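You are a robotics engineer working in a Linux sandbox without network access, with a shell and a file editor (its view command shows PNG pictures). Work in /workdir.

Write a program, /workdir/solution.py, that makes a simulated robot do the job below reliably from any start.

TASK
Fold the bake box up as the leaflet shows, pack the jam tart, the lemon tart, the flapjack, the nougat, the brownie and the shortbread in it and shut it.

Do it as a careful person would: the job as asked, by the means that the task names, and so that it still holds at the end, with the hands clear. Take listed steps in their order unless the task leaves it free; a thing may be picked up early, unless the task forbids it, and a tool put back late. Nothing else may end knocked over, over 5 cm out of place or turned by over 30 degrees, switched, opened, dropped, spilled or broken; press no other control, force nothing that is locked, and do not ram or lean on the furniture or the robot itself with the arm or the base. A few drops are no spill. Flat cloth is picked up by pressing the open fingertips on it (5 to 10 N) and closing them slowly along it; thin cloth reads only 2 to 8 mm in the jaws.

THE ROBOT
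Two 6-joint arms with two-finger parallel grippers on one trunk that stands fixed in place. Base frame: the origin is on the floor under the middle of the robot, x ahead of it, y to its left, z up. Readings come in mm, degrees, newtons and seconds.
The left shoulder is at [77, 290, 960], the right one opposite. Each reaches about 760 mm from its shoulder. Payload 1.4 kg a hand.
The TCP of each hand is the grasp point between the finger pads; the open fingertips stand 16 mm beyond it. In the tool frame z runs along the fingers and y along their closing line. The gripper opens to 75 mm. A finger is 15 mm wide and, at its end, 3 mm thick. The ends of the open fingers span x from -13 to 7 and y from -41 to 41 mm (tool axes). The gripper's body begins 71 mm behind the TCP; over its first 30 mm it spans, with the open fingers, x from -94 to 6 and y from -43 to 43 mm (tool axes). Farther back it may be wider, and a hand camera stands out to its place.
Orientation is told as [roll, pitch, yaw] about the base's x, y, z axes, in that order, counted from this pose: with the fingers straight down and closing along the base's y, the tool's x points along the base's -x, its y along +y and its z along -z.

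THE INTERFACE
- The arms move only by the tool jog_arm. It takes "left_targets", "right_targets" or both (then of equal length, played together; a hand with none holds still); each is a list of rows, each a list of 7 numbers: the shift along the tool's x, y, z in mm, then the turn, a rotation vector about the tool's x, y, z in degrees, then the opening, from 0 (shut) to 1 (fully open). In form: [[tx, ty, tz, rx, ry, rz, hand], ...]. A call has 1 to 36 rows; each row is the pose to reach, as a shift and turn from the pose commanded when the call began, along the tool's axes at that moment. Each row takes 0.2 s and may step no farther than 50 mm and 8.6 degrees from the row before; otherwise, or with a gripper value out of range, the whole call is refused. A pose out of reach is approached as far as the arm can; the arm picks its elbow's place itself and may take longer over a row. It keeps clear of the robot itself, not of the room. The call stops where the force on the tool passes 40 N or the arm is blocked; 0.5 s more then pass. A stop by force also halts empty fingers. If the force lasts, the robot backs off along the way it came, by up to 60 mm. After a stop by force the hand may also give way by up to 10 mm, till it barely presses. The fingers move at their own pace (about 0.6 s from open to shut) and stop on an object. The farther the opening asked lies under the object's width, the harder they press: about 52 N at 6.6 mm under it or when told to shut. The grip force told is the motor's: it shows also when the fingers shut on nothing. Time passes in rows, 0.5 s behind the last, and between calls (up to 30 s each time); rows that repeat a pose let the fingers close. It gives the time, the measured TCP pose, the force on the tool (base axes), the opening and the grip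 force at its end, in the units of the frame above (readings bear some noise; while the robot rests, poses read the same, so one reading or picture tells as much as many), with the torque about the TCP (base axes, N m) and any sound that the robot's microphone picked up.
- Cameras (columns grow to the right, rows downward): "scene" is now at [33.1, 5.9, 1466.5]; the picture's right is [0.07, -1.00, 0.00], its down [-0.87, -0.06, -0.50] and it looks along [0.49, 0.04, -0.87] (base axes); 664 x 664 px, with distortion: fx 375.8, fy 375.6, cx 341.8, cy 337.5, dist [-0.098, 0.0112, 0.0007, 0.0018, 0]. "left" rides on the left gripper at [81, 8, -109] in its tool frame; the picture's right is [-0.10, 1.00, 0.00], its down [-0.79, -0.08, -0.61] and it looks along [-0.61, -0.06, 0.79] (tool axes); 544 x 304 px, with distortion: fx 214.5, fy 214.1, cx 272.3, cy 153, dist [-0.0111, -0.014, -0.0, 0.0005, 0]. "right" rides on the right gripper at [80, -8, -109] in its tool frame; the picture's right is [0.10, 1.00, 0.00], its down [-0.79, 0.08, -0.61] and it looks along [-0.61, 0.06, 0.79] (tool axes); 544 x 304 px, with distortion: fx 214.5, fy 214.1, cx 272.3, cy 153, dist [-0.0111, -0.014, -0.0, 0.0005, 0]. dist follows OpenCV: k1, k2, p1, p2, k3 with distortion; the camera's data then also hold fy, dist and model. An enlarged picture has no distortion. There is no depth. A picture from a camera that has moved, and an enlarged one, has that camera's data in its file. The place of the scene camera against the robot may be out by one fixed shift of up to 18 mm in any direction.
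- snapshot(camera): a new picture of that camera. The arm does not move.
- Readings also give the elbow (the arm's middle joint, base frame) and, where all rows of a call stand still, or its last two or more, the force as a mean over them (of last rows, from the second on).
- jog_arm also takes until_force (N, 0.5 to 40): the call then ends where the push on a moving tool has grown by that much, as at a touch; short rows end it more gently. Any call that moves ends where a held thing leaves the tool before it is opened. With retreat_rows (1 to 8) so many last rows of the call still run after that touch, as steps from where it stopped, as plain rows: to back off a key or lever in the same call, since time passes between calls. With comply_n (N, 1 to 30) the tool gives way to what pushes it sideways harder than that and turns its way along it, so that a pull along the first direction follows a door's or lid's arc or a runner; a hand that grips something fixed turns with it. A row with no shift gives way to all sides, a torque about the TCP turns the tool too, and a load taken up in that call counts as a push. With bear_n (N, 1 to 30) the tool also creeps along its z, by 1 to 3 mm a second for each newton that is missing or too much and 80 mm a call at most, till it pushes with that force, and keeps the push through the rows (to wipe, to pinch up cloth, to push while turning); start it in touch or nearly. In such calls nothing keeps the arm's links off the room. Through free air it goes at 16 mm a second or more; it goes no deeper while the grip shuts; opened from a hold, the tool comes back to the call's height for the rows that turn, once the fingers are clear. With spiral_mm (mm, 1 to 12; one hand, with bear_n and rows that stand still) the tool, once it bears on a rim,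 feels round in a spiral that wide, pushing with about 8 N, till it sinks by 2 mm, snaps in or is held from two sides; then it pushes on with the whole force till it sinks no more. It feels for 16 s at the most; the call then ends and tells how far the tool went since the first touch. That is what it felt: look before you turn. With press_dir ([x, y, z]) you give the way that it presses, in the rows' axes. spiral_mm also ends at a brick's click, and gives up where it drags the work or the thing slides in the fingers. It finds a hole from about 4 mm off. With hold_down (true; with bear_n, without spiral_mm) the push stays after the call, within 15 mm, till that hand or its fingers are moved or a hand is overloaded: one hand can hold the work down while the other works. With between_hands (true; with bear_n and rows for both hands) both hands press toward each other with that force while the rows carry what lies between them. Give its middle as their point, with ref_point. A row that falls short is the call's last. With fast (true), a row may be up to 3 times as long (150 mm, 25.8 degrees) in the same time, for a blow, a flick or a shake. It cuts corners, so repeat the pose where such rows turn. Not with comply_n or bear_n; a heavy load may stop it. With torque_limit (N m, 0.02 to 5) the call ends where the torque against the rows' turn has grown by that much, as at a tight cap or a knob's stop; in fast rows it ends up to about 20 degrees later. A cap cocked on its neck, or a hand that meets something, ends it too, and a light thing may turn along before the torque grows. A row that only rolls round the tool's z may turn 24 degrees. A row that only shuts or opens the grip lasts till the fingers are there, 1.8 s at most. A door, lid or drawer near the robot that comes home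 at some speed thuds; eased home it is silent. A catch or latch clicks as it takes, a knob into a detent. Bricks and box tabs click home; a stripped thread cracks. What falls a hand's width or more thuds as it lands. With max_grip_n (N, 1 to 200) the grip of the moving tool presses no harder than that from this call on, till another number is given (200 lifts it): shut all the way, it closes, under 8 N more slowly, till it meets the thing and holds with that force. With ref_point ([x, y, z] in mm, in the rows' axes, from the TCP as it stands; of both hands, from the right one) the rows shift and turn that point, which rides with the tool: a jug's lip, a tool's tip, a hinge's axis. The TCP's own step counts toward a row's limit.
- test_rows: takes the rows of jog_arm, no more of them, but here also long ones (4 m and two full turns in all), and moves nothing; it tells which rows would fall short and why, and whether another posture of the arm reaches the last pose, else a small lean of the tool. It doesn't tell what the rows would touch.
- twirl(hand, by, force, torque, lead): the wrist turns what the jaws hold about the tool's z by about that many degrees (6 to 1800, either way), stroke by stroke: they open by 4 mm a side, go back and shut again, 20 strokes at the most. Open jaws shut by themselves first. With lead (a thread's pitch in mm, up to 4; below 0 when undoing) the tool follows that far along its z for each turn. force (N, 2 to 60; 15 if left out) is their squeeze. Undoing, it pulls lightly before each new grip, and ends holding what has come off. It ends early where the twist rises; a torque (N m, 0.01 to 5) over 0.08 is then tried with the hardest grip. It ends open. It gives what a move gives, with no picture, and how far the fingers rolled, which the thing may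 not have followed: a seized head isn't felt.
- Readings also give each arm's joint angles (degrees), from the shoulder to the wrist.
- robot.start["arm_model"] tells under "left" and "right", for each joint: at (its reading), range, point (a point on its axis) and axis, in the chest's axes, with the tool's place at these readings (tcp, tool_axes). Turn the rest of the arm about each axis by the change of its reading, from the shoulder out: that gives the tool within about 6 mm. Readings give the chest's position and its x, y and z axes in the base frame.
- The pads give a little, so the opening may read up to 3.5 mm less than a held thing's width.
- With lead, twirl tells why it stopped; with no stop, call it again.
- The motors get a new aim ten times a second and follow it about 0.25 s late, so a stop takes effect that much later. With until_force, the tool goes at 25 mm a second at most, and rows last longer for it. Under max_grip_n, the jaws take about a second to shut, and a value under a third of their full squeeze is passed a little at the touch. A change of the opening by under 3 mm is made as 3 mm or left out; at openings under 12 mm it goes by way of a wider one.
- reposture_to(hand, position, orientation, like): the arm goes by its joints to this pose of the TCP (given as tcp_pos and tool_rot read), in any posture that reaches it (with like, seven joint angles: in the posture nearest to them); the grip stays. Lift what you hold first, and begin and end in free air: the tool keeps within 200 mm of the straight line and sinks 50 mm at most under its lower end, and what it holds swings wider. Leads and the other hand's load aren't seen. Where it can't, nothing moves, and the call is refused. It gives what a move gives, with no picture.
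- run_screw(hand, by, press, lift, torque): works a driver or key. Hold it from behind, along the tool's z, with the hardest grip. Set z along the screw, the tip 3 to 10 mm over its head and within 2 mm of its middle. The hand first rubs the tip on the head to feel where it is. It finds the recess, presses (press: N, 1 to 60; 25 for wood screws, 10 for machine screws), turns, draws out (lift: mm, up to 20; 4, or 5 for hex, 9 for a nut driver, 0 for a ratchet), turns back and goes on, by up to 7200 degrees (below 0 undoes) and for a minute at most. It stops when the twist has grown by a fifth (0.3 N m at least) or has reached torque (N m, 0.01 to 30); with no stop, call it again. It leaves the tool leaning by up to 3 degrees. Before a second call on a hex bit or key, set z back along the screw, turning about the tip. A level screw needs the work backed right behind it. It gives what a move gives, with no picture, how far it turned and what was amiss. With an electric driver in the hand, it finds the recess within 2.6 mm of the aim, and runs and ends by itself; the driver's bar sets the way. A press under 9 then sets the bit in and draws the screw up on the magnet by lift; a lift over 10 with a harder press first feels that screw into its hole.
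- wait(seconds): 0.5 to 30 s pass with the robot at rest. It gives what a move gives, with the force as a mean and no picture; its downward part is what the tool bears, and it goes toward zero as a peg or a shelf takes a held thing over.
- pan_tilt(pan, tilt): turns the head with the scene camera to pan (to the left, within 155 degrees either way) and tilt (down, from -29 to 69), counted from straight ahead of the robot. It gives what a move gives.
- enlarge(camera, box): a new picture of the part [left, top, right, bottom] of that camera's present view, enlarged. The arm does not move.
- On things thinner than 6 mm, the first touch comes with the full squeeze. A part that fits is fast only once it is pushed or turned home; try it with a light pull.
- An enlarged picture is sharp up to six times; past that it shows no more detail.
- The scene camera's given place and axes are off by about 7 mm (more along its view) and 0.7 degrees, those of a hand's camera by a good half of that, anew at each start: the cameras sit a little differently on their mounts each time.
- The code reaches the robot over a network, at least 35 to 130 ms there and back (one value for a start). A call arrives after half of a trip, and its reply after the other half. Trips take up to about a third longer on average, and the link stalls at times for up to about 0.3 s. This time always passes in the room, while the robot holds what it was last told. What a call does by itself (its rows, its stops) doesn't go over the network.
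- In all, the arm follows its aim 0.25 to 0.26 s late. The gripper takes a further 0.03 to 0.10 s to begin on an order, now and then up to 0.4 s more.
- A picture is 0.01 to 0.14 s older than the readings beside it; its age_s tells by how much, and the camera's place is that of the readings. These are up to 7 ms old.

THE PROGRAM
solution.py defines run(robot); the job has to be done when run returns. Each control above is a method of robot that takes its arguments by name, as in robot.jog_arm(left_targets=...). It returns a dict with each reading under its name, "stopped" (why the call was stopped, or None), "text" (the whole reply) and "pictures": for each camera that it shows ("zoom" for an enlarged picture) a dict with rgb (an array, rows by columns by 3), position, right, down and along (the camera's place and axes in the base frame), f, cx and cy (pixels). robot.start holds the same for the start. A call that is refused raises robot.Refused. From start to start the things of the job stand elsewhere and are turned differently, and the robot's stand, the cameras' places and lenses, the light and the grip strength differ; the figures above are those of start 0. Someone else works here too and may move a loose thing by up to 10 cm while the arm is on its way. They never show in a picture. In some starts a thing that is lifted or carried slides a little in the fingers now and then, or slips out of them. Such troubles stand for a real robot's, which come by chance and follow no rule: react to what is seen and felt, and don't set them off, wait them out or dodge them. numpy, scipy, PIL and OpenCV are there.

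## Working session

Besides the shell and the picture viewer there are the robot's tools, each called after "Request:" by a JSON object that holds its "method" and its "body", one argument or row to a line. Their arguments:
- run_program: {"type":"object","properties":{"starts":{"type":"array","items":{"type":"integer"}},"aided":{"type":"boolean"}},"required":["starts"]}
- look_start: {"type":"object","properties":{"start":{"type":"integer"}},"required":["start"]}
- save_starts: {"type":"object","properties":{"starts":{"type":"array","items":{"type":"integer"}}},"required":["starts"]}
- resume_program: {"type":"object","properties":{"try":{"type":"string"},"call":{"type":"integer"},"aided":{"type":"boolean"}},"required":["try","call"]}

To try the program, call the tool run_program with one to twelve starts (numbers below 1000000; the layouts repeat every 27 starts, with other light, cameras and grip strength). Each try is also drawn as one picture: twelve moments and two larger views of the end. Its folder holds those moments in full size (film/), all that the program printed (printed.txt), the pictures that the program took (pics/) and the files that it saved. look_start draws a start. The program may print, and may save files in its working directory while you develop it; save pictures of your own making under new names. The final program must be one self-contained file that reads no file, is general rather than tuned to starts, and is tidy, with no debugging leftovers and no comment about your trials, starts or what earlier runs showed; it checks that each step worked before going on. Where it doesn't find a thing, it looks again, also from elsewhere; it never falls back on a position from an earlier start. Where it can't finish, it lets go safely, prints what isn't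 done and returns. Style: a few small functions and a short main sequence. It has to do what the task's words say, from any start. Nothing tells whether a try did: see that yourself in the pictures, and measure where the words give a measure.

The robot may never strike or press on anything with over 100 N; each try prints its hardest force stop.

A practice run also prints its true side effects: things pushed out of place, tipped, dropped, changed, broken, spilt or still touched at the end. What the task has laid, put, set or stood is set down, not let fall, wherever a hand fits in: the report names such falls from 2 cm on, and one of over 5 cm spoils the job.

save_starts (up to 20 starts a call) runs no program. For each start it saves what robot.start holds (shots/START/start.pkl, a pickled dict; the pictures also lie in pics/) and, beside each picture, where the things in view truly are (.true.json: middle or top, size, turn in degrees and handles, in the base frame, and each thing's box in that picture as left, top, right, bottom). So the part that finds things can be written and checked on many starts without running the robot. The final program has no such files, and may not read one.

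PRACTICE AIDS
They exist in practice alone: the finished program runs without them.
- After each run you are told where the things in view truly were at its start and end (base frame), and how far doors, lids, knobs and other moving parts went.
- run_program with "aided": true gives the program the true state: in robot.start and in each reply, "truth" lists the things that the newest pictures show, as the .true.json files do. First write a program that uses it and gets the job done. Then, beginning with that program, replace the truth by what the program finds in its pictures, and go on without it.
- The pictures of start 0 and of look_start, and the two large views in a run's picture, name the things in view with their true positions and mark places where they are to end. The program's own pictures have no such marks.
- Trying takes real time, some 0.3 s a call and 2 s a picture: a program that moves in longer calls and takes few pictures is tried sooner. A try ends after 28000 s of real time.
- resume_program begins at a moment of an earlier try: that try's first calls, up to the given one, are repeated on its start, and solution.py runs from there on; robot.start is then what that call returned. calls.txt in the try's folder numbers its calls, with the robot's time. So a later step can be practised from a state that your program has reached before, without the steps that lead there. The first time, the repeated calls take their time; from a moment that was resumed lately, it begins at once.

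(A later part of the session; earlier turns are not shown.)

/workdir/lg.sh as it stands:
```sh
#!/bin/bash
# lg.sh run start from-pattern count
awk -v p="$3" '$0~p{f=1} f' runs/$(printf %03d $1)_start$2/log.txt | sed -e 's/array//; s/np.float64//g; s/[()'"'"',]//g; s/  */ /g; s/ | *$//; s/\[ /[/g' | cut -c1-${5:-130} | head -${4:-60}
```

```bash
cd /workdir && cat src/f_pack.py src/g_shut.py src/h_job.py; cat my/ed.py
```

```text
PAD = np.array([-3, 0, 11.0])


def pick_pose(name, spot, twist, lean):
    """The open jaws round a pastry that lies at the spot."""
    length, width, height = FOOD[name][:3]
    return Pose(spot[:3] + height / 2 * UP, aim(spot[3] + twist, lean, 0), 20 + (length if twist % 180 else width), tool_point=PAD)


def best_pick(job, hand, name, liked=15, facing=None):
    """How well this hand can take the pastry, and in which style."""
    things = np.vstack([job.box.balls()] + [[*(spot[:3] + 9 * UP), 21] for n, spot in job.food.items() if n != name])
    options = []
    for twist, lean in itertools.product(range(0, 360, 15 if 'tart' in name else 90), range(-20, 46, 5)):
        pose = pick_pose(name, job.food[name], twist, lean)
        cost = 0.3 * abs(lean - liked) + 0.3 * (pose.gap - 20 - FOOD[name].width) + 2 * max(0, 6 - room_round(pose, things))
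        cost += 0 if facing is None else 0.2 * np.linalg.norm(spin_of(facing.T @ pose.R))
        options.append((min(reach(hand, [pose, pose.shifted(50 * UP)]), 20) - cost, (twist, lean)))
    return max(options)


def in_box(box, spot):
    """A spot's coordinates (u, v) on the box's base, or None where it lies outside."""
    R, t = box.frame('base')
    place = ((spot[:3] - t) @ R)[:2]
    return place if np.all(np.abs(place) < [88, 74]) else None


def free_slot(job, name):
    """The pastry's own slot, or the nearest free place where another pastry has come to lie on it."""
    taken = [place for spot in job.food.values() if (place := in_box(job.box, spot)) is not None]
    places = np.array([FOOD[name].slot, *itertools.product(range(-54, 55, 6), range(-36, 37, 6))])
    room = cdist(places, taken + [(999, 999)]).min(1)
    return places[np.argmax(np.minimum(room, 43) - 0.03 * np.linalg.norm(places - places[0], axis=1))]


def slot_pose(box, name, slot, twist, lean, gap=0):
    return Pose(box.at(*slot, CARD + FOOD[name].height / 2), aim(box.place[2] + twist, lean, 0), gap, tool_point=PAD)


def slot_work(box, name, slot, hands, liked):
    def keys(box, *style):
        return [slot_pose(box, name, slot, *style, FOOD[name].width + 8).shifted(height * UP) for height in (0, 62)]
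    styles = {(twist, lean): 0.2 * abs(lean - liked) for twist in range(0, 360, 90) for lean in range(-5, 41, 5)}
    return Work(box, keys, styles, (), hands=hands)


def pick_up(job, hand, name, lean):
    """Looks at a pastry from above, feels for what it stands on and takes it in a light grip. Gives the pose and its lean."""
    arms = job.arms
    above = pick_pose(name, job.food[name], *best_pick(job, hand, name, lean)[1]).shifted(50 * UP, 75)
    arms.travel(hand, above)
    job.look_at_food(hand, name)
    twist, lean = best_pick(job, hand, name, lean, above.R)[1]
    pose = pick_pose(name, job.food[name], twist, lean)
    lag = arms.follow(hand, [pose.shifted(35 * UP), pose.shifted(20 * UP)], 3)
    arms.follow(hand, [pose.shifted(-11 * UP)], 3, lag)
    pose = pose.shifted(np.clip(arms.pose(hand).p[2] - pose.p[2] + 3.5, -7, 7) * UP)
    note('  felt %.1f' % (pose.p - pick_pose(name, job.food[name], twist, lean).p)[2])
    arms.follow(hand, [pose, pose.shifted(0 * UP, 0)], 3, lag, max_grip_n=4)
    arms.wait(2)
    note('  took %s %s %s' % (name, twist, lean), hand)
    if not 12 < arms.gap(hand) < pose.gap - 12:
        raise Trouble(f'the {name} is not in the fingers')
    return pose.shifted(0 * UP, 0), lean


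def set_down(arms, hand, pose):
    arms.follow(hand, [pose.shifted(55 * UP), pose.shifted(25 * UP), pose], 3)
    note('  put', hand)
    arms.laden, loose = False, pose.shifted(0 * UP, arms.gap(hand) + 9)
    arms.move(hand, [loose] * 4 + [loose.shifted(60 * UP)], 10)


def pack(job, name):
    """Carries a pastry to its place in the box, just over the walls."""
    job.find_food(name)
    if in_box(job.box, job.food[name]) is not None:
        return
    arms, slot, picks = job.arms, free_slot(job, name), {hand: best_pick(job, hand, name) for hand in HANDS}
    best, (_, lean) = max(picks.values())
    note('picks %s' % {h: round(p[0]) for h, p in picks.items()})
    if best < -15:
        raise Trouble(f'no hand reaches the {name}')
    hand, style = job.stage(slot_work(job.box, name, slot, [h for h in HANDS if picks[h][0] > min(best - 1, 10)], lean))
    taken, lean = pick_up(job, hand, name, style[1])
    arms.laden = True
    try:
        arms.travel(hand, slot_pose(job.box, name, slot, *style).shifted(60 * UP), 66)
        job.look(hand)
        set_down(arms, hand, slot_pose(job.box, name, slot, *style).shifted(0.2 * abs(lean - style[1]) * UP))
    except Trouble:
        arms.wait(2)
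        if arms.laden and arms.gap(hand) > 12:
            arms.travel(hand, taken.shifted(55 * UP), 66)
            set_down(arms, hand, taken)
        raise
    finally:
        arms.laden = False


def lift_pose(box, wall, flap, sign, lean, along, gap=26):
    """The jaws astride the lid flap, with the back wall and the flap at these angles."""
    R, t = box.but({'back wall': wall, 'lid': 0, 'lid flap': flap}).frame('lid flap')
    return Pose(t + R @ [along, 281, 0], R @ turn(UP, lean) @ np.column_stack([sign * X, sign * UP, -Y]), gap)


def lift_work(box):
    def keys(box, *style):
        return [lift_pose(box, wall, 66, *style) for wall in (30, 0, 62)]
    return Work(box, keys, jaw_styles((-35, 0, 35)), family('lid'), pin_work(box, [(u, v) for v in (5, -20) for u in (0, -35, 35)]))


def raise_back(job):
    """Takes the lid by its flap and lifts it, so that the back wall stays partly up."""
    hand, style = job.stage(lift_work(job.box), 'back wall')
    start = lift_pose(job.box, job.box.angles['back wall'], max(job.box.angles['lid flap'], 58), *style)
    job.arms.travel(hand, start.shifted(-45 * start.R[:, 2]))
    job.look(hand, 'back wall')
    rest = job.box.angles['back wall']
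    start = lift_pose(job.box, rest, max(job.box.angles['lid flap'], 58), *style)
    job.arms.move(hand, [start.shifted(-45 * start.R[:, 2]), start] + [start.shifted(0 * UP, 1)] * 5, 12, max_grip_n=15)
    note('  pinched', hand)
    job.arms.follow(hand, [lift_pose(job.box, wall, 66, *style, 1) for wall in np.linspace(rest, 62, 7)], 3)
    job.arms.wait(4)
    note('  lifted', hand)
    way = [lift_pose(job.box, wall, 60, *style, gap) for wall, gap in [(42, 1), (24, 1)] + [(24, 30)] * 3]
    job.arms.move(hand, way + [way[-1].shifted(-45 * way[-1].R[:, 2])], 14)
    job.look(hand, 'back wall')
    job.expect('back wall', 12)


def lid_pose(jaws, lid, gap=72, force=0):
    """The inner finger holds the lid at this angle, and the outer one is behind the back wall."""
    along = np.interp(lid, [0, 55, 66, 90], [122, 60, 53, 48])
    tip = 50 * Y + along * polar(Y, X, lid)
    return jaws(*tip[:2], -30, gap, ((130 / along + force) * polar(X, Y, min(lid + 15, 80)))[:2])


def swing_way(box, jaws):
    """The inner finger pushes the lid's end until the back wall stands. Then it wipes down the lid, so that the box does not tip."""
    way = []
    for wall, back, below in [(box.angles['back wall'], 45, 28), *np.linspace((box.angles['back wall'], 10, 28), (85 - box.angles['lid'], 5, 22), 10)]:
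        tip = 47.2 * polar(-X, Y, wall) + 143.3 * polar(-X, Y, wall + box.angles['lid']) - [back, below, 0]
        way.append(jaws(tip[0], max(tip[1], 12), -30, np.clip(2 * tip[1] - 20, 6, 72)))
    return way + [lid_pose(jaws, lid) for lid in np.linspace(5, 55, 11)]


def lid_height(box):
    """How far the open lid stands up beyond the usual height of a hand's way."""
    return max(0, box.footprint()[:, 2].max() - TABLE - 115)


def shut_work(box):
    def rear_keys(box, *style):
        jaws = Jaws(box, 'back wall', *style)
        return swing_way(box, jaws)[::5] + [lid_pose(jaws, 90)]

    def front_keys(box, *style):
        jaws = Jaws(box, 'front wall', *style)
        return [jaws(-6, 36, -30, 72), jaws(14, 56, -22, 72), jaws(25, 95, -22, 72)]
    return Work(box, rear_keys, jaw_styles((-20, 0, 20)), PANELS, Work(box, front_keys, jaw_styles((-20, 0, 20)), PANELS))


def shut(job):
    """One hand swings the lid over and holds it; the other props the box, then bends the lid flap in and presses the lid home."""
    arms = job.arms
    rear, style, front_style = job.plan(shut_work(job.box), 'back wall', 'lid')
    front = other(rear)
    arms.travel(front, Jaws(job.box, 'front wall', *front_style)(-30, 70, -30, 72), 100)
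    job.look(front, 'back wall', 'lid')
    ahead = Jaws(job.box, 'front wall', *front_style)
    arms.travel(rear, lid_pose(Jaws(job.box, 'back wall', *style), 5).shifted(lid_height(job.box) * UP), 200)
    job.look(rear)
    behind = Jaws(job.box, 'back wall', *style)
    arms.follow(front, [ahead(-80, 16, -30, 72, finger=1), ahead(-68, 10, -30, 72, finger=1)], 2)
    arms.move(front, [ahead(-68, 0, -30, 72, (0, force), finger=1) for force in (0, 12)], 10)
    arms.travel(rear, swing_way(job.box, behind)[0], 180 + lid_height(job.box))
    arms.move(rear, swing_way(job.box, behind), 10)
    zoom(job, 'swung')
    arms.move(front, [ahead(-68, 0, -30, 72, finger=1), ahead(-30, 50, -26, 72), ahead(-30, 57, -22, 72)], 10)
    lag = arms.follow(rear, [lid_pose(behind, lid, gap) for lid, gap in ((58, 72), (62, 72), (65, 64), (65, 58))], 4)
    zoom(job, 'held')
    arms.follow(front, [ahead(inward, 57, -22, 72, (force, 0)) for inward, force in ((-15, 0), (-5, 1), (5, 2), (12, 3), (12, 3))], 4)
    zoom(job, 'tucked')
    lag = arms.follow(rear, [lid_pose(behind, lid, 58, 2) for lid in (69, 73, 77, 81, 83, 83)], 12, lag)
    zoom(job, 'lowered')
    arms.move(front, [ahead(-15, 60, -22, 72), ahead(-15, 100, -22, 72), ahead(22, 100, -22, 72)], 12)
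    zoom(job, 'out')
    arms.move(front, [ahead(22, 50, -22, 72, (0, force)) for force in (3, 3, 8, 8, 16, 16, 16)], 8)
    arms.wait(20)
    arms.move(rear, [lid_pose(behind, 90, 72).shifted(height * UP) for height in (10, 50)], 10)
    arms.move(front, [ahead(22, 50, -22, 72), ahead(22, 100, -22, 72)], 8)
    job.box = job.box.but({name: 90 for name in family('back wall') + EARS})
    job.survey('back wall', 'lid')
    zoom(job, 'end')
    job.expect('back wall', 80)
    job.expect('lid', 82)


class Job:
    """The robot, what it knows of the box, the table and the pastries, and the hand that holds the box down."""

    def __init__(self, robot):
        self.robot, self.arms = robot, Arms(robot)
        self.cameras = Cameras(self.arms)
        self.box = self.table = self.held = None
        self.food, self.creases_at_work = {}, ()

    def look(self, hand, *names):
        """Measures the box and the named creases from a hand, and trims the hand's height and tilt for this posture."""
        self.arms.zero[hand] = self.arms.usual_zero[hand]
        view = self.cameras.hand(hand)
        pose = self.arms.pose(hand)
        seen, box = match(view, self.box, pose.point, (10, 10, 4, 0, 0, 3, 1.2, 1.2, 0), names, 36, 8)
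        keep('look', view, self.box, seen, box, pose, names)
        if agreement(seen, box) < 0.55:
            raise Trouble('the box is not where it was')
        R = seen.axes.T @ view.axes
        true_joints = inverse(hand, seen.eye + R @ (pose.p - view.eye), R @ pose.R)[0]
        self.box, self.arms.zero[hand] = box, self.arms.zero[hand] + true_joints - self.arms.joints(hand)

    def survey(self, *names):
        """Finds the box and the named creases again from the head."""
        self.clear(*HANDS)
        box, slack = self.box, (20, 20, 6, 0, 0, 2, 0.1, 0.1, 0)
        for span, turn_span in ((132, 38), (18, 6)):
            view = self.cameras.scene(np.vstack([box.footprint() + span * way for way in (X, -X, Y, -Y)] + [box.at(0, 0, 200)]))
            seen, box = match(view, box, view.eye, slack, names, span, turn_span)
        keep('survey', view, self.box, seen, box, None, names)
        if agreement(seen, box) < 0.5:
            raise Trouble('the box is not to be seen')
        self.box = box

    def expect(self, name, least):
        if self.box.bend(name) < least:
            raise Trouble(f'the {name} does not stay folded')

    def find_food(self, name):
        """Finds the pastries from the head, this one at least."""
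        self.clear(*HANDS)
        view = self.cameras.scene(level_grid((450, 0, TABLE), 400, 400).reshape(-1, 3))
        self.food = find_food(view, np.array([450, 0]), 450, allowed=self.table.on_top)
        keep('food', view, self.food, None)
        if name not in self.food:
            raise Trouble(f'the {name} is not to be seen')

    def look_at_food(self, hand, name):
        view = self.cameras.hand(hand)
        found = find_food(view, self.food[name], 30, [name])
        keep('food', view, found, self.food[name])
        if not found:
            raise Trouble(f'the {name} is not where it was')
        shift = (found[name] - self.food[name]) * [1, 1, 0, 0]
        self.food = {n: spot + shift for n, spot in self.food.items()} | found

    def hold(self, hand, style):
        self.arms.travel(hand, pin_pose(self.box, *style).shifted(60 * UP))
        self.look(hand)
        pin = pin_pose(self.box, *style)
        self.held = hand, pin
        self.arms.move(hand, [pin.shifted(55 * UP), pin.shifted(0 * UP), pin], 12)

    def clear(self, *hands):
        """Takes these hands off the box and out of the way; the one that holds it goes last."""
        holder, pin = self.held or (None, None)
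        self.arms.park(*(hand for hand in hands if hand != holder))
        if holder in hands:
            self.held = None
            self.arms.move(holder, [pin.shifted(0 * UP), pin.shifted(30 * UP)], 12)
            self.arms.park(holder)

    def slide(self, place, hand, style):
        """Takes hold of the box and slides it to the place."""
        keys = slide_work(self.box).keys
        self.clear(other(hand))
        self.arms.travel(hand, keys(self.box, *style)[0].shifted(55 * UP))
        self.look(hand)
        way = [keys(self.box.but(place=on), *style) for on in np.linspace(self.box.place, place, 12)]
        first, last = way[0][0].shifted(0 * UP), way[-1][0].shifted(0 * UP)
        self.arms.move(hand, [first.shifted(50 * UP), first] + way[0][-1:] * 4, 14, max_grip_n=12)
        if self.arms.gap(hand) > way[0][-1].gap + 6:
            raise Trouble('the fingers do not close on the side wall')
        self.arms.move(hand, [poses[-1] for poses in way + way[-1:]], 12)
        note('  slid', hand)
        self.box = self.box.but(place=place)
        self.arms.move(hand, [last] * 3 + [last.shifted(55 * UP)], 14)
        self.look(hand)

    def plan(self, work, *creases):
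        """A good plan for the work on these creases. Where that needs it, the box is slid to a better place first."""
        self.creases_at_work = creases
        if self.held:
            self.clear(*HANDS)
        plan = plan_here(work, self.box)
        for _ in range(4):
            score, move = plan_move(work, self.box, self.table) if plan[0] < 14 else (plan[0], None)
            if score < max(plan[0] + 4, -3):
                break
            note('plan %.0f -> %.0f %s' % (plan[0], score, move))
            self.slide(*move)
            plan = plan_here(work, self.box)
        note('plan %.0f %s %s %s' % plan)
        if plan[0] < -3:
            raise Trouble('no hand reaches the box there')
        self.clear(*(HANDS if work.helper else [other(plan[1])]))
        return plan[1:]

    def stage(self, work, *creases):
        """Plans the work, and has the other hand pin the box where the work asks for that."""
        hand, style, pin = self.plan(work, *creases)
        if work.helper:
            self.hold(other(hand), pin)
        return hand, style

    def let_go(self):
        for hand in HANDS:
            self.arms.move(hand, [self.arms.pose(hand).shifted(0 * UP, min(75, self.arms.gap(hand) + 16))] * 3)
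        self.clear(*HANDS)

    def do(self, step, *details):
        """Takes a step. After trouble the hands let go, the box is looked at afresh and the step is taken again."""
        for again in (False, True, True, True):
            try:
                if again:
                    self.let_go()
                    if self.box:
                        self.survey(*self.creases_at_work)
                note('== %s %s' % (step.__name__, details))
                return step(self, *details)
            except (Trouble, self.robot.Refused) as trouble:
                reason = trouble
                note('TROUBLE %s' % trouble)
        raise Trouble(reason)


def get_ready(job):
    """Finds the blank, calibrates the arms and cameras on it, and maps the table."""
    job.arms.park(*HANDS)
    for pan, tilt in ((6, 62), (22, 56), (-10, 66)):
        job.robot.pan_tilt(pan=pan, tilt=tilt)
        view = job.cameras.scene()
        seen, blank = match(view, Box((430, 150, 0)), view.eye, (20, 20, 5, 0, 0, 15, 0.7, 0.7, 0), (), 264, 180)
        keep('blank', seen, blank)
        if agreement(seen, blank) > 0.7:
            break
    else:
        raise Trouble('the blank is not to be seen')
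    box, errors = calibration(list(sightings(job.cameras, blank)), blank)
    seen.white = job.cameras.scene().white
    if agreement(seen, blank) < 0.6:
        raise Trouble('the blank has been moved')
    for hand, (zero, mount) in errors.items():
        job.arms.zero[hand], job.arms.usual_zero[hand], job.cameras.mounts[hand] = zero, zero, mount
    seen = seen.along_with(blank, box)
    job.cameras.mounts['scene'] = np.r_[seen.eye - view.eye, spin_of(seen.axes.T @ view.axes)]
    job.box, job.table = box, TableMap(seen, box)


def easiest_first(job, work, names):
    names = list(names)
    while names:
        yield names.pop(np.argmax([plan_here(work(job.box, name), job.box)[0] for name in names]))


def steps(job):
    """The job's steps, in the leaflet's order."""
    yield get_ready,
    for side in easiest_first(job, flap_work, SIDES):
        yield fold_flap, side, 84
    for ear in easiest_first(job, ear_work, EARS):
        yield fold_ear, ear
    yield fold_flap, 'wall top', 36
    yield raise_front,
    for side in SIDES:
        yield square_side, side
    yield roll_front,
    for wing in easiest_first(job, flap_work, WINGS):
        yield fold_flap, wing, 86
    yield fold_flap, 'lid flap', 45
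    yield raise_back,
    for pastry in FOOD:
        yield pack, pastry
    yield shut,


def run(robot):
    job = Job(robot)
    for step, *details in steps(job):
        try:
            job.do(step, *details)
        except Trouble as trouble:
            print('Not done from this step on:', step.__name__.replace('_', ' '), *details[:1], f'({trouble})')
            with contextlib.suppress(Trouble, robot.Refused):
                job.let_go()
            return
import os; os.chdir('/workdir')
def sub(f,a,b,n=1):
    s=open(f).read()
    if a not in s: print('!!MISSING',f,a[:70]); return
    open(f,'w').write(s.replace(a,b) if n==0 else s.replace(a,b,n))
def between(f,a,b,new):
    s=open(f).read()
    if a not in s or (b and b not in s[s.index(a):]): print('!!MISSING',f,a[:50],b); open('my/lost.txt','a').write(new); return
    i=s.index(a); j=s.index(b,i) if b else len(s); open(f,'w').write(s[:i]+new+s[j:])
A,B,C,CF,CV,D,E,F,G,H=['src/%s.py'%n for n in 'a_arm b_box c_see c_seefood c_view d_plan e_fold f_pack g_shut h_job'.split()]
```

```bash
cd /workdir && ls runs | tail -12; ls my | head -80; ./lg.sh 64 24 "fold_flap" 200 120
```

```text
063_start25
063_start4
063_start6
063_start7
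064_start0
064_start18
064_start19
064_start2
064_start21
064_start24
064_start4
064_start6
blanks.pkl
cal.pkl
cal1.py
cal2.py
cal3.py
draw.py
dry.py
ed.py
exp_fold.py
exp_roll.py
exp_shut.py
f2.py
f3.py
feas.py
kin.py
lay.py
m0.jpg
m1.jpg
m2.jpg
ov.py
rect.png
rect.py
src_v1
src_v2
src_v3
t1.py
t10.py
t11.py
t12.py
t13.py
t14.py
t15.py
t16.py
t17.py
t18.py
t19.py
t2.py
t3.py
t4.py
t5.py
t6.py
t7.py
t8.py
t9.py
tab0.pkl
tab1.pkl
tab10.pkl
tab11.pkl
tab12.pkl
tab13.pkl
tab14.pkl
tab15.pkl
tab16.pkl
tab17.pkl
tab18.pkl
tab19.pkl
tab2.pkl
tab20.pkl
tab21.pkl
tab22.pkl
tab23.pkl
tab24.pkl
tab25.pkl
tab26.pkl
tab3.pkl
tab4.pkl
tab5.pkl
tab6.pkl
tab7.pkl
tab8.pkl
tab9.pkl
tips.py
top.py
v.jpg
v1.jpg
 66 #33 == fold_flap left side 84
 66 #33 plan 20 left 1 10 30 None
101 #36 look1 1.00 [-4 4 0] z-0.4 t1.0 LS=1
114 #39 stroke 21.1/21.8 chord 65.0 | LS 7 [287 209 -101 0] g 56.1 f 0
119 #43 look2 1.00 [-3 3 0] z-0.9 t1.0 LS=5
132 #46 stroke 21.0/22.0 chord 64.1 | LS 48 g 58.1 f 6
138 #50 look3 0.99 [-4 5 0] z-0.7 t0.9 LS=23 | LS 22 
151 #53 stroke 23.0/25.4 chord 53.7 | LS 84 [288 212 -101 0] g 45.9 f 0
157 #57 look4 0.97 [-3 4 0] z-0.3 t0.9 LS=43 | LS 43 
170 #61 over 22.8 [-0.5 1.1 17.3] | LS 130 g 22.4 f 0
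175 #65 look5 1.00 [-4 5 0] z-0.8 t0.9 LS=68 | LS 68 
193 #69 over 32.8 [-0.6 2.9 24.5] | LFE -13 LS 141 LBE -13 g 34.0 f 4
200 #73 look6 0.98 [-4 5 0] z-0.6 t0.9 LS=76 | LFE -1 LS 76 LBE -1 [288 217 -101 0] 
216 #77 over 36.4 [-0.2 3.6 22.8] | LFE -21 LS 144 LBE -21 g 37.4 f 4
223 #81 look7 0.95 [-4 5 0] z-0.5 t1.0 LS=78 | LFE -8 LS 78 LBE -8 [288 223 -101 0] 
240 #85 over 37.4 [1.3 4.1 23.9] | LFE -26 LS 145 LBE -26 g 38.4 f 4
247 #89 look8 0.93 [-4 4 0] z-0.4 t0.9 LS=79 | LFE -12 LS 79 LBE -12 [288 231 -101 0] 
264 #93 over 37.8 [0.2 2.1 24.3] | LFE -28 LS 147 LBE -28 g 38.8 f 4
271 #97 look9 0.90 [-4 5 0] z-0.4 t0.9 LS=80 | LFE -13 LS 80 LBE -13 [288 239 -101 0] 
287 #101 over 37.8 [1.5 3.9 24.6] | LFE -31 LS 147 LBE -31 g 38.4 f 5
294 #105 look10 0.90 [-4 4 0] z-0.4 t0.9 LS=80 | LFE -15 LS 80 LBE -15 [287 251 -101 0] 
311 #109 over 37.8 [1.0 3.2 23.1] | LFE -32 LS 148 LBE -32 g 38.8 f 5
313 #110 TROUBLE the left side does not stay up | LFE -16 LS 88 LBE -16 [288 246 -101 0] 
319 #117 survey11 0.94 [-1 1 0] z0.0 t0.0 LS=89
319 #117 == fold_flap left side 84
319 #117 plan 20 left 1 10 30 None
328 #120 look12 0.93 [-4 5 0] z-0.8 t0.8 LS=90
328 #120 == fold_flap right side 84
328 #120 plan 12 -> 25 [323.9 251.1 -51. ] left left side 1 30
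334 #123 look13 0.91 [-4 4 0] z-1.7 t0.8
344 #125 slid | LS 90 LBE -5 [326 249 -52 0] g 2.7 f 18
347 #128 look14 0.94 [-6 3 0] z2.3 t0.4 | LS 88 LBE -12 
347 #128 plan 24 left -1 0 0 None
353 #131 look15 0.94 [0 2 0] z0.3 t0.6 RS=0
366 #134 stroke 20.8/21.8 chord 64.9 | RS 12 [328 248 -52 0] g 56.4 f 0
372 #138 look16 0.95 [-2 2 0] z-0.3 t0.5 RS=9
385 #141 stroke 21.4/22.4 chord 60.1 | RS 67 [328 246 -52 0] g 53.4 f 3
391 #145 look17 0.96 [-3 5 0] z1.0 t0.8 RS=26 | RS 35 
404 #150 look18 0.95 [-1 0 0] z-0.1 t0.1 RS=35 | [327 249 -52 0] 
417 #153 stroke 19.5/30.0 chord 42.8 | RS 106 [329 247 -52 0] g 36.7 f 0
423 #157 look19 0.95 [-2 3 0] z-0.1 t0.6 RS=55 | RS 57 
436 #161 over 26.9 [1.8 -1.4 16.0] | RS 134 g 26.2 f 0
442 #165 look20 0.91 [-1 2 0] z0.0 t0.4 RS=68 | RS 70 
459 #169 over 32.5 [1.1 -3.8 22.1] | RS 146 RFE -21 RBE -21 g 33.7 f 5
466 #173 look21 0.90 [-4 5 -1] z1.2 t0.7 RS=67 | RS 78 RFE -7 RBE -7 [332 238 -51 0] 
485 #177 over 32.0 [2.4 -2.8 22.9] | RS 152 RFE -39 RBE -39 g 32.0 f 5
492 #181 look22 0.89 [0 -1 0] z-0.4 t0.3 RS=77 | RS 82 RFE -17 RBE -17 [334 226 -50 0] 
509 #185 over 37.0 [2.0 -3.2 22.3] | RS 160 RFE -76 RBE -76 g 38.1 f 4
516 #189 look23 0.76 [0 1 0] z-0.3 t0.2 RS=83 | RS 82 RFE -36 RBE -37 [344 216 -52 0] 
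534 #193 over 37.8 [2.3 -2.0 22.9] | RS 160 RFE -78 RBE -78 g 38.4 f 4
542 #197 look24 0.80 [-8 14 0] z1.4 t1.6 RS=54 | RS 82 RFE -39 RBE -43 [361 210 -57 0] 
553 #200 TROUBLE the right side does not stay up | RS 96 
560 #207 survey25 0.92 [-4 1 0] z0.0 t0.0 RS=95
560 #207 == fold_flap right side 84
560 #207 plan 25 left -1 0 0 None
571 #210 look26 0.81 [0 0 1] z-0.1 t0.1 RS=98
571 #210 == fold_ear left back ear
571 #210 plan 20 left 180 0.6 0 0 40 -115 180 30
593 #214 look27 0.78 [-4 3 1] z-0.4 t0.3
602 #218 look28 0.74 [-3 13 0] z0.7 t1.1 LBE=0
623 #223 look29 0.89 [-1 6 0] z0.8 t0.5 LBE=93 | LS 82 LBE 92 
623 #223 == fold_ear right front ear
644 #226 plan 7 -> 17 [400.6 276.6 -16.6] left right side -1 0
657 #229 look30 0.88 [0 1 1] z-4.4 t0.7
669 #231 slid | RS 88 [403 272 -17 1] g 2.7 f 10
672 #234 look31 0.88 [0 0 -1] z-2.9 t1.4
672 #234 plan 12 -> 17 [363. 252.1 -8.5] left left side 1 0
682 #237 look32 0.90 [-10 8 0] z-3.6 t2.1
692 #239 slid | LS 87 [366 247 -9 0] g 2.7 f 7
695 #242 look33 0.88 [-5 5 0] z-0.7 t1.6
695 #242 plan 17 right 120 0 180 24 -40 100 30 0
706 #246 look34 0.85 [-3 6 0] z0.6 t1.2
717 #250 look35 0.94 [5 0 -2] z1.6 t0.7 RFE=-40
736 #255 look36 0.86 [8 -1 -1] z1.5 t0.9 RFE=81 | RFE 78 
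736 #255 == fold_ear right back ear
752 #258 plan 23 left 180 0 180 12 -40 -115 330 -20
759 #261 look37 0.82 [-5 -1 0] z-1.3 t2.1
770 #265 look38 0.94 [0 6 1] z0.8 t0.4 RBE=-10
790 #270 look39 0.80 [4 5 1] z-6.8 t1.6 RBE=90 | RS 83 RBE 90 
790 #270 == fold_ear left front ear
808 #273 plan -2 -> 21 [409.6 292.3 31.7] left right side 1 0
820 #276 look40 0.72 [5 0 -3] z-0.9 t1.4
830 #278 slid | RS 88 [408 292 31 1] g 2.7 f 8
834 #281 look41 0.81 [4 7 -1] z-0.4 t1.1
834 #281 plan -2 -> 21 [411.9 199.7 40.3] left left side -1 0
842 #284 look42 0.93 [-3 0 0] z-4.4 t2.0
851 #286 slid | [414 195 40 1] g 2.7 f 8
855 #289 look43 0.94 [-2 -1 0] z-6.2 t1.3
855 #289 plan 21 right 180 0 150 24 40 100 300 0
865 #293 look44 0.82 [-2 2 0] z0.9 t0.9
874 #297 look45 0.94 [-1 -4 0] z2.1 t1.9 LFE=-15
894 #302 look46 0.84 [2 -3 -1] z-1.3 t1.4 LFE=94 | LFE 84 LS 81 
894 #302 == fold_flap wall top 36
907 #305 plan 21 left -1 10 0 None
914 #308 look47 0.83 [1 0 0] z-0.9 t0.9 WT=1
929 #311 stroke 14.0/18.4 chord 62.7 | WT 22 IW 14 [416 193 40 0] g 56.4 f 6
936 #315 look48 0.83 [0 -2 0] z-1.6 t1.0 WT=12 | WT 6 IW -1 
950 #318 stroke 15.2/19.6 chord 58.8 | WT 36 IW 13 g 51.3 f 5
958 #322 look49 0.86 [1 0 0] z-1.4 t1.0 WT=16 | WT 15 IW -1 
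972 #325 stroke 16.0/20.4 chord 57.7 | WT 48 IW 13 [419 190 40 0] g 51.3 f 4
980 #329 look50 0.89 [0 -4 0] z-3.3 t0.9 WT=33 | WT 22 IW -0 
994 #332 stroke 22.4/26.5 chord 48.3 | WT 57 IW 10 [415 193 40 0] g 42.8 f 10
1002 #336 look51 0.88 [2 -1 1] z-1.9 t0.9 WT=33 | WT 28 IW 1 
1017 #339 stroke 19.5/26.6 chord 48.0 | WT 85 IW 11 [417 192 40 0] g 39.1 f 0
1024 #343 look52 0.87 [1 -2 1] z-2.3 t0.8 WT=49 | WT 45 IW 1 
1024 #343 == raise_front
1024 #343 plan 14 right -1 24 50 35 48 0 0
1043 #347 look53 0.73 [-2 4 0] z0.7 t0.3
1053 #351 look54 0.97 [-1 -6 0] z0.8 t0.5 FW=-1 WT=50
1059 #352 pinched | IW 4 g 2.4 f 31
1066 #353 carried | RS 83 FW 68 WT 28 IW -4 [407 191 36 0] g 2.7 f 33
1070 #356 look55 0.89 [0 -7 -2] z1.4 t1.9 FW=37 WT=33 | WT 35 IW -1 
1070 #356 == square_side left side
1086 #359 plan 25 left left side -1 0 None | FW 35 
1090 #362 look56 0.77 [10 5 -2] z-0.3 t0.5 LS=64
1097 #363 squared | LFE 89 LS 92 [422 191 33 0] g 3.1 f 15
1100 #366 look57 0.75 [-1 5 -2] z-2.9 t0.9 LS=82 | LFE 84 LS 89 
1100 #366 == square_side right side
1100 #366 plan 25 left right side 1 0 None
1107 #369 look58 0.38 [13 -1 -4] z0.2 t1.0 RS=90
1107 #369 TROUBLE the box is not where it was
1117 #376 survey59 0.81 [-4 0 0] z0.0 t0.0 RS=85
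1117 #376 == square_side right side
1117 #376 plan 25 left right side 1 0 None
1130 #379 look60 0.71 [-1 2 1] z2.2 t1.8 RS=84
1136 #380 squared | RS 92 RFE 88 FW 29 [417 189 33 0] g 2.7 f 20
1139 #383 look61 0.79 [0 3 1] z2.6 t1.3 RS=93
1139 #383 == roll_front
1139 #383 plan -15 -> 17 [537.1 92.2 34. ] left left side -1 15
1152 #386 look62 0.88 [4 2 0] z1.1 t0.6
1164 #388 slid | [536 88 34 0] g 2.7 f 8
1167 #391 look63 0.92 [5 1 -1] z0.2 t0.6
1167 #391 plan -79 -> 17 [520.6 69.5 2.7] left left side -1 15
1175 #394 look64 0.91 [5 3 -1] z0.4 t0.9
1183 #396 slid | [512 70 3 1] g 2.7 f 7
1187 #399 look65 0.91 [5 0 -2] z0.9 t0.5
1187 #399 plan 17 right -1 20 0 -40 100 30 0
1199 #403 look66 0.90 [-1 4 0] z0.4 t0.2
1210 #407 look67 0.80 [-12 -15 2] z5.7 t1.2
1219 #413 STOP stopped in row 2 right hand: the force on the tool passed its limit at 46 N the reading | FW 24 WT 45 IW 
1219 #413 TROUBLE the right arm was stopped: stopped in row 2 right hand: the force on the tool passed its limit at 46 N
1236 #424 survey68 0.74 [-1 2 0] z0.0 t0.0 FW=37 WT=43
1236 #424 == roll_front
1236 #424 plan 17 right -1 20 0 0 100 0 0
1251 #427 look69 0.89 [5 4 0] z0.2 t0.3
1262 #431 look70 0.85 [-25 -15 1] z-1.5 t0.5 | FW 32 
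1272 #439 rolled | FW 90 WT 63 LFE 95 g 45.9 f 0
1276 #440 down | FW 72 WT 94 IW 13 LFE 89 LS 90 g 38.1 f 6
1283 #441 squeezed | WT 98 IW 7 g 0.0 f 40
1286 #442 TROUBLE the inner wall does not go down | FW 68 WT 67 IW 3 
1301 #451 survey71 0.76 [-1 2 0] z0.0 t0.0 FW=56 WT=51 | LS 88 
1301 #451 == roll_front
1301 #451 plan 17 right -1 20 0 0 100 0 0
1314 #454 look72 0.85 [2 3 0] z0.9 t0.5
1324 #458 look73 0.73 [-15 -9 -1] z0.3 t0.4 | FW 48 WT 56 LFE 86 
1336 #466 rolled | FW 74 WT 96 IW 9 LFE 92 LS 90 g 44.5 f 1
1340 #467 down | FW 87 WT 80 IW 66 LFE 90 LS 92 g 37.4 f 0
1346 #468 squeezed | FW 90 WT 71 IW 109 LS 90 g 8.8 f 35
 heard: click click
1362 #475 look74 0.60 [-3 -8 0] z0.6 t1.5 FW=93 WT=98 | WT 81 IW 98 
1362 #475 TROUBLE the wall top does not stay folded
1381 #484 survey75 0.73 [-2 2 0] z0.0 t0.0 FW=86 WT=110
1381 #484 == roll_front
1381 #484 plan 15 right -1 20 0 0 100 0 0
1395 #487 look76 0.81 [1 1 0] z4.6 t1.6
1405 #491 look77 0.66 [-12 -13 2] z-0.2 t0.4
1414 #499 rolled | g 44.2 f 0
1419 #500 down | g 37.7 f 0
1425 #501 squeezed | g 8.8 f 51
1441 #508 look78 0.58 [24 1 3] z1.7 t0.5 FW=85 WT=4
1441 #508 TROUBLE the wall top does not stay folded
1458 #513 END {RS: 92 RFE: 88 RBE: 89 FW: 90 BW: 0 WT: 82 IW: 97 LFE: 90 LS: 90 LBE: 92 LLW: 0 LID: 0 LF: 0 RLW: 0}
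```

View /workdir/start0/pics/000_scene.png

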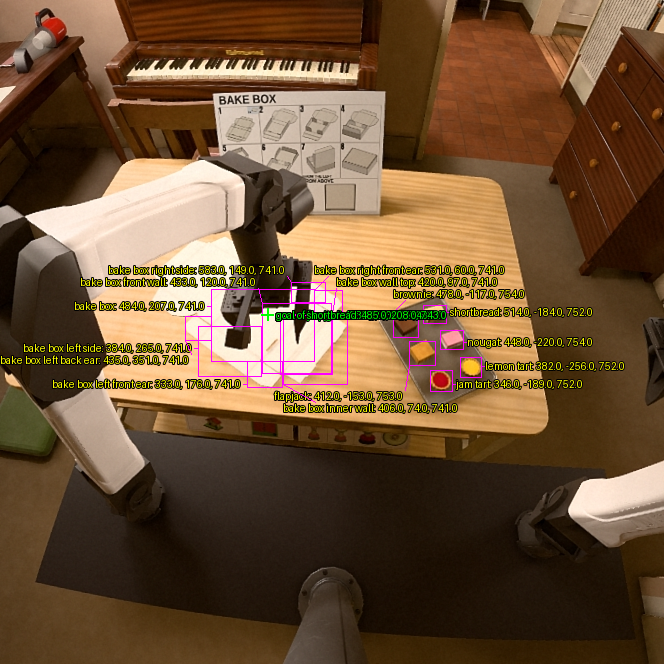

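```bash
cd /workdir && ./lg.sh 64 0 "wall top" 90 110; echo ------; ./lg.sh 64 2 "wall top" 90 110
```

```text
693 #230 == fold_flap wall top 36
706 #233 plan 24 left -1 0 16 None
714 #236 look39 0.79 [-5 -9 0] z-0.1 t0.8 WT=4
728 #239 stroke 14.0/18.5 chord 62.3 | IW 20 WT 16 RFE 76 [413 166 -14 0] g 55.5 f 8
734 #243 look40 0.87 [-3 -12 -2] z-0.7 t0.9 WT=18 | IW 5 WT 2 
749 #246 stroke 18.5/20.9 chord 58.1 | IW 44 WT 13 RFE 73 g 50.7 f 6
755 #250 look41 0.90 [-3 -12 -2] z-1.2 t0.8 WT=29 | IW 20 WT 5 RFE 70 
770 #253 stroke 21.0/24.9 chord 51.3 | IW 79 WT 15 [412 163 -13 0] g 42.9 f 0
776 #257 look42 0.84 [-2 -12 -3] z-1.4 t0.9 WT=48 | IW 42 WT 5 
776 #257 == raise_front
776 #257 plan 12 -> 19 [369.8 130.7 -16.2] left right side 1 0
787 #260 look43 0.85 [-7 -2 0] z1.6 t1.1
797 #262 slid | RS 89 [375 134 -17 1] g 2.7 f 7
801 #265 look44 0.95 [-3 -5 0] z1.7 t0.7
801 #265 plan 19 right -1 0 -20 -35 48 30 -20
813 #269 look45 0.90 [-9 -3 0] z0.8 t0.2
816 #270 STOP stopped in row 8 left hand: the force on the tool passed its limit at 40 N the readings | LS 91 
816 #270 TROUBLE the left arm was stopped: stopped in row 8 left hand: the force on the tool passed its limit 
827 #280 survey46 0.71 [-4 -2 0] z0.0 t0.1 FW=108 WT=63 | RS 87 RBE 89 
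827 #280 == raise_front
827 #280 plan 19 right -1 0 -20 -35 48 30 -20
842 #283 look47 0.59 [-6 -3 0] z2.3 t0.5
851 #287 look48 0.48 [-1 -9 1] z-0.5 t0.1 FW=56 WT=0 | RS 80 
851 #287 TROUBLE the box is not where it was
868 #296 survey49 0.68 [-4 -2 0] z0.0 t0.1 FW=93 WT=76 | RS 77 [372 134 -17 0] 
868 #296 == raise_front
868 #296 plan 15 right -1 0 0 -35 48 30 -20
882 #299 look50 0.58 [-7 -3 0] z2.4 t0.6
893 #303 look51 0.71 [-1 -2 0] z2.8 t0.6 FW=65 WT=69 | RS 75 
893 #303 == square_side left side
908 #306 plan 23 left left side 1 15 None | RS 77 
913 #309 look52 0.88 [-5 -4 0] z-1.1 t0.7 LS=86
920 #310 squared | [378 132 -17 0] g 2.7 f 18
923 #313 look53 0.76 [-2 -4 1] z-1.8 t0.5 LS=83
923 #313 == square_side right side
923 #313 plan 23 left right side 1 0 None
933 #316 look54 0.61 [-9 4 8] z2.4 t1.2 RS=83
941 #317 squared | RS 92 [369 122 -9 1] g 2.7 f 11
944 #320 look55 0.69 [-7 -3 0] z1.2 t1.1 RS=91 | RS 90 
944 #320 == roll_front
944 #320 plan 16 right -1 0 0 0 100 0 0
958 #324 look56 0.77 [-10 -1 -1] z-0.5 t0.5
966 #328 look57 0.50 [1 11 -5] z0.5 t0.5
966 #328 TROUBLE the box is not where it was
980 #337 survey58 0.70 [-7 -2 0] z0.0 t0.0 FW=-2 WT=46
980 #337 == roll_front
980 #337 plan 15 right -1 0 0 0 100 0 0
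994 #340 look59 0.84 [-9 -1 -1] z-0.7 t0.7
1004 #344 look60 0.71 [-5 4 -1] z2.3 t1.7
1015 #352 rolled | g 44.7 f 0
1019 #353 down | g 36.9 f 0
1025 #354 squeezed | g 0.0 f 40
1028 #355 TROUBLE the inner wall does not go down
1042 #364 survey61 0.72 [-6 -2 0] z0.0 t0.1 FW=1 WT=43
1042 #364 == roll_front
1042 #364 plan 16 right -1 0 0 0 100 0 0
1056 #367 look62 0.84 [-8 -1 0] z-0.1 t0.4
1065 #371 look63 0.69 [-10 0 0] z0.6 t1.5
1074 #379 rolled | g 44.4 f 0
1078 #380 down | g 36.9 f 0
1084 #381 squeezed | g 0.0 f 40
1087 #382 TROUBLE the inner wall does not go down
1101 #391 survey64 0.74 [-6 -2 0] z0.0 t0.1 FW=1 WT=43
1101 #391 == roll_front
1101 #391 plan 16 right -1 0 0 0 100 0 0
1115 #394 look65 0.84 [-9 -1 -1] z-0.1 t0.5
1124 #398 look66 0.73 [-13 0 0] z0.8 t0.8
1134 #406 rolled | g 44.1 f 0
1138 #407 down | g 36.6 f 0
1144 #408 squeezed | g 0.0 f 40
1147 #409 TROUBLE the inner wall does not go down
1160 #414 END {LFE: 77 IW: 41 WT: 5 FW: 0 LS: 91 RFE: 70 LBE: 94 RS: 89 LLW: 0 BW: 0 LID: 0 LF: 0 RLW: 0 RBE: 
------
1001 #324 == fold_flap wall top 36
1016 #327 plan 24 left -1 0 16 None
1023 #330 look52 0.83 [-10 2 1] z0.7 t0.9 WT=2
1037 #333 stroke 17.4/18.4 chord 65.4 | WT 22 IW 14 g 58.4 f 6
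1043 #337 look53 0.89 [-11 2 1] z0.4 t0.7 WT=5 | WT 6 IW 0 
1056 #340 stroke 16.8/18.6 chord 64.3 | WT 27 IW 15 g 56.8 f 6
1062 #344 look54 0.89 [-10 3 1] z1.2 t1.0 WT=7 | WT 10 IW 2 
1077 #347 stroke 17.3/18.7 chord 64.4 | WT 32 IW 16 g 56.8 f 5
1083 #351 look55 0.91 [-10 2 1] z0.8 t1.0 WT=12 | WT 13 IW 3 
1096 #354 stroke 17.7/19.5 chord 60.4 | WT 49 IW 17 g 52.8 f 3
1102 #358 look56 0.88 [-10 3 1] z1.3 t0.8 WT=25 | WT 23 IW 5 
1117 #361 stroke 19.6/23.0 chord 54.5 | WT 76 IW 17 [409 174 -14 0] g 46.0 f 0
1124 #365 look57 0.91 [-9 5 1] z2.1 t1.4 WT=42 | WT 39 IW 6 
1124 #365 == raise_front
1124 #365 plan 10 -> 17 [419.5 178.7 7. ] left left side -1 0
1138 #368 look58 1.00 [-13 6 2] z0.5 t0.7
1147 #370 slid | LS 90 [431 173 6 1] g 2.0 f 57
1151 #373 look59 1.00 [-13 4 1] z-0.7 t0.7
1151 #373 plan 17 right -1 12 50 35 48 270 30
1164 #377 look60 0.87 [-9 6 0] z1.0 t0.7
1174 #381 look61 0.72 [-13 -14 2] z0.7 t0.8 FW=22 WT=22 | RBE 75 RS 86 [432 175 6 0] 
1182 #382 pinched | g 0.4 f 0
1188 #383 carried | g 0.4 f 0
1193 #386 look62 0.79 [-14 5 1] z1.9 t1.0 FW=14 WT=27
1193 #386 TROUBLE the front wall does not stay folded
1211 #395 survey63 0.80 [-11 6 1] z0.0 t0.1 FW=7 WT=41 | RS 84 
1211 #395 == raise_front
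1211 #395 plan 17 right -1 12 50 35 48 270 30
1224 #398 look64 0.85 [-9 8 1] z1.1 t0.8
1235 #402 look65 0.71 [-13 -6 1] z1.1 t0.9 FW=11 WT=33 | RBE 70 [433 178 7 0] 
1242 #403 pinched | WT 33 IW 9 g 2.4 f 30
1248 #404 carried | LFE 80 FW 48 WT 40 IW 4 RS 80 [427 185 2 0] g 2.8 f 30
1253 #407 look66 0.67 [-12 3 1] z0.1 t0.9 FW=23 WT=47 | LFE 76 WT 36 [429 183 4 0] 
1253 #407 TROUBLE the front wall does not stay folded
1272 #416 survey67 0.76 [-8 6 1] z0.0 t0.0 FW=21 WT=46 | LS 82 FW 23 
1272 #416 == raise_front
1272 #416 plan 17 right -1 12 50 35 48 270 30
1288 #419 look68 0.68 [-8 11 1] z-2.3 t0.8
1299 #423 look69 0.65 [5 12 -6] z0.9 t1.4 FW=14 WT=54 | RBE 46 RS 79 [431 184 4 0] 
1306 #424 pinched | FW 16 WT 34 g 2.4 f 28
1313 #425 carried | LFE 86 FW 75 WT 19 IW -3 BW 3 RBE 55 [422 194 -2 3] g 2.4 f 26
1317 #428 look70 0.56 [0 4 3] z1.3 t0.6 FW=43 WT=70 | LFE 76 FW 39 WT 32 IW 2 BW 0 RBE 46 [423 193 -2 0] 
1317 #428 == square_side left side
1334 #431 plan 25 left left side -1 0 None | LS 80 RBE 67 
1341 #434 look71 0.76 [-12 7 1] z-1.8 t0.7 LS=81
1347 #435 squared | LFE 89 LS 92 FW 36 [428 192 -2 0] g 2.8 f 14
1350 #438 look72 0.77 [-8 8 -1] z-1.1 t0.8 LS=86
1350 #438 == square_side right side
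1350 #438 plan 25 left right side 1 0 None
1357 #441 look73 0.69 [-6 7 1] z1.7 t0.9 RS=92
1363 #442 squared | RS 92 RFE 90 g 2.4 f 26
1366 #445 look74 0.72 [-10 6 1] z3.0 t1.0 RS=93 | RFE 88 
1366 #445 == roll_front
1366 #445 plan -3 -> 25 [397. 139.3 -10.7] left left side -1 0
1375 #448 look75 0.74 [-8 6 2] z1.1 t0.8
1384 #450 slid | LFE 86 LS 90 [404 140 -12 0] g 2.8 f 9
1388 #453 look76 0.72 [-7 3 1] z1.3 t0.8
1388 #453 plan 25 right -1 0 16 0 100 0 0
1401 #457 look77 0.69 [-5 7 2] z1.9 t0.3
1410 #461 look78 0.83 [-20 -10 2] z1.0 t0.7
1422 #469 rolled | LFE 76 FW 14 WT 53 RFE 79 g 44.0 f 0
1425 #470 down | LFE 78 FW 31 WT 61 IW 4 g 40.0 f 14
1432 #471 squeezed | LFE 89 FW 85 WT 6 IW -2 RFE 89 g 2.4 f 44
1434 #472 TROUBLE the inner wall does not go down | LFE 78 FW 45 WT 32 IW 2 
1448 #481 survey79 0.72 [-10 7 1] z0.0 t0.0 FW=47 WT=89 | LS 81 RS 83 
1448 #481 == roll_front
1448 #481 plan 25 right -1 0 16 0 100 0 0
1458 #484 look80 0.74 [-12 7 1] z1.2 t0.7
1466 #488 look81 0.85 [-22 2 0] z-0.2 t1.2
1477 #496 STOP stopped in row 1 right hand: the held thing left the tool; the commanded pose is now the | LFE 
1478 #497 rolled | g 43.6 f 0
1482 #498 down | FW 40 [406 148 -12 0] g 38.4 f 6
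1488 #499 squeezed | LFE 88 FW 86 WT 7 IW -3 RFE 89 [411 151 -13 0] g 2.4 f 44
1491 #500 TROUBLE the inner wall does not go down | LFE 76 FW 45 WT 27 IW 2 [411 157 -13 0] 
1505 #510 survey82 0.72 [-4 7 2] z0.0 t0.1 FW=41 WT=39 | LS 75 RS 80 
1505 #510 == roll_front
1505 #510 plan 18 right -1 10 0 0 100 0 0
1516 #513 look83 0.74 [-8 8 2] z0.7 t0.4
1524 #517 look84 0.56 [-38 0 0] z-0.8 t1.1
1535 #525 rolled | LFE 88 FW 68 WT 95 IW 11 g 44.4 f 1
1539 #526 STOP stopped in row 17 right hand: the force on the tool passed its limit at 73 N the readin | LS 91
1539 #526 TROUBLE the right arm was stopped: stopped in row 17 right hand: the force on the tool passed its li
1555 #537 survey85 0.86 [-5 9 2] z0.0 t0.1 FW=43 WT=93 | FW 73 WT 44 IW 39 RS 91 
1555 #537 == roll_front
1555 #537 plan 21 right -1 10 0 0 100 0 0
1565 #540 look86 0.71 [-4 8 2] z2.0 t0.4
1574 #544 look87 0.76 [-20 7 -1] z-1.0 t1.1 | FW 47 
1586 #552 rolled | LFE 94 FW 52 WT 70 IW 50 g 43.6 f 0
1590 #553 down | LFE 90 g 38.0 f 0
1596 #554 squeezed | LFE 88 WT 63 IW 59 g 0.0 f 44
```

```bash
cd /workdir && for d in runs/064_*; do echo $d $(stat -c %y $d/000_*.pkl | cut -c12-19) $(stat -c %y $d/log.txt | cut -c12-19) $(tail -1 $d/log.txt | cut -c1-12) $(ls $d/pics | wc -l); done; ls runs/064_start0 | head -5; ls runs/064_start0 | tail -8; cat my/t15.py my/t16.py my/draw.py; df -h . | tail -1; nproc; free -g | head -2
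```

```text
runs/064_start0 09:38:15 10:16:13 1160 #414 EN 188
runs/064_start18 09:38:14 10:10:41 982 #318 END 142
runs/064_start19 09:38:19 10:16:51 1145 #352 EN 158
runs/064_start2 09:37:50 10:36:19 1614 #560 EN 242
runs/064_start21 09:37:47 10:08:22 891 #301 END 148
runs/064_start24 09:37:45 10:29:56 1458 #513 EN 218
runs/064_start4 09:38:20 10:21:44 1233 #398 EN 174
runs/064_start6 09:37:49 09:42:32 144 #62 END 54
000_blank.pkl
001_look.pkl
002_look.pkl
003_look.pkl
004_look.pkl
066_look.pkl
calls.txt
film
film.png
log.txt
pics
printed.txt
solution.py
from draw import *
from dev import load
import glob
ims=[]
for a in sys.argv[1:]:
    r,s,n=a.split(':'); f=glob.glob('/workdir/runs/%03d_start%s/%03d_*.pkl'%(int(r),s,int(n)))[0]; d=load(f)
    im=drawn(*d['args'][2:4]); ims.append(cv2.resize(im,(544,304)) if im.shape[0]==304 else np.pad(im:=cv2.resize(im,None,fx=(k:=min(304/im.shape[0],544/im.shape[1])),fy=k,interpolation=cv2.INTER_AREA),((0,304-im.shape[0]),(0,544-im.shape[1]),(0,0))))
sheet(ims,min(3,len(ims)))
from draw import *
from dev import load,SHORT
import glob,time
from multiprocessing import Pool
def f(fn):
    d=load(fn); view,prior,seen0,box0,pose,names=d['args']; t=time.time()
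    seen,box=match(view,prior,pose.point,(10,10,4,0,0,3,1.2,1.2,0),names)
    return '%s %.2f->%.2f n%d %s -> %s %s %.1fs'%(fn[14:-9],agreement(seen0,box0),agreement(seen,box),len(Borders(seen,box).evidence(seen)),(box0.place-d['true'][:3]).round(),(box.place-d['true'][:3]).round(),' '.join('%s %.0f/%.0f/%.0f'%(SHORT[n],box0.bend(n),box.bend(n),d['angles'].get(n,-99)) for n in names),time.time()-t)
print('\n'.join(Pool(2).map(f,sorted(glob.glob('/workdir/runs/%s*/*look.pkl'%sys.argv[1])))))
import sys; sys.path.insert(0,'/workdir')
from core import *
np.set_printoptions(precision=1, suppress=True, linewidth=200)
def drawn(view,box,k=1,names=PANELS):
    im=view.picture['rgb'][...,::-1].copy(); im[np.isnan(view.white)]//=2
    im=cv2.resize(im,None,fx=k,fy=k,interpolation=cv2.INTER_CUBIC); B=Borders(view,box,names); d=B.find(view,1.5)[1]
    for q,g in zip(B.pixels,d):
        if np.isfinite(g): cv2.circle(im,tuple(int(round(v)) for v in (q+.5)*k-.5),1,(0,200,0) if g>.04 else (0,0,255),-1)
    return im
def sheet(ims,c,f='/workdir/my/v.jpg'):
    ims=ims+[ims[0]*0]*(-len(ims)%c); cv2.imwrite(f,np.vstack([np.hstack(ims[i:i+c]) for i in range(0,len(ims),c)]),[cv2.IMWRITE_JPEG_QUALITY,90])
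/dev/vda        252G  3.0G   79G   4% /
2
               total        used        free      shared  buff/cache   available
Mem:               3           0           3           0           0           3
```

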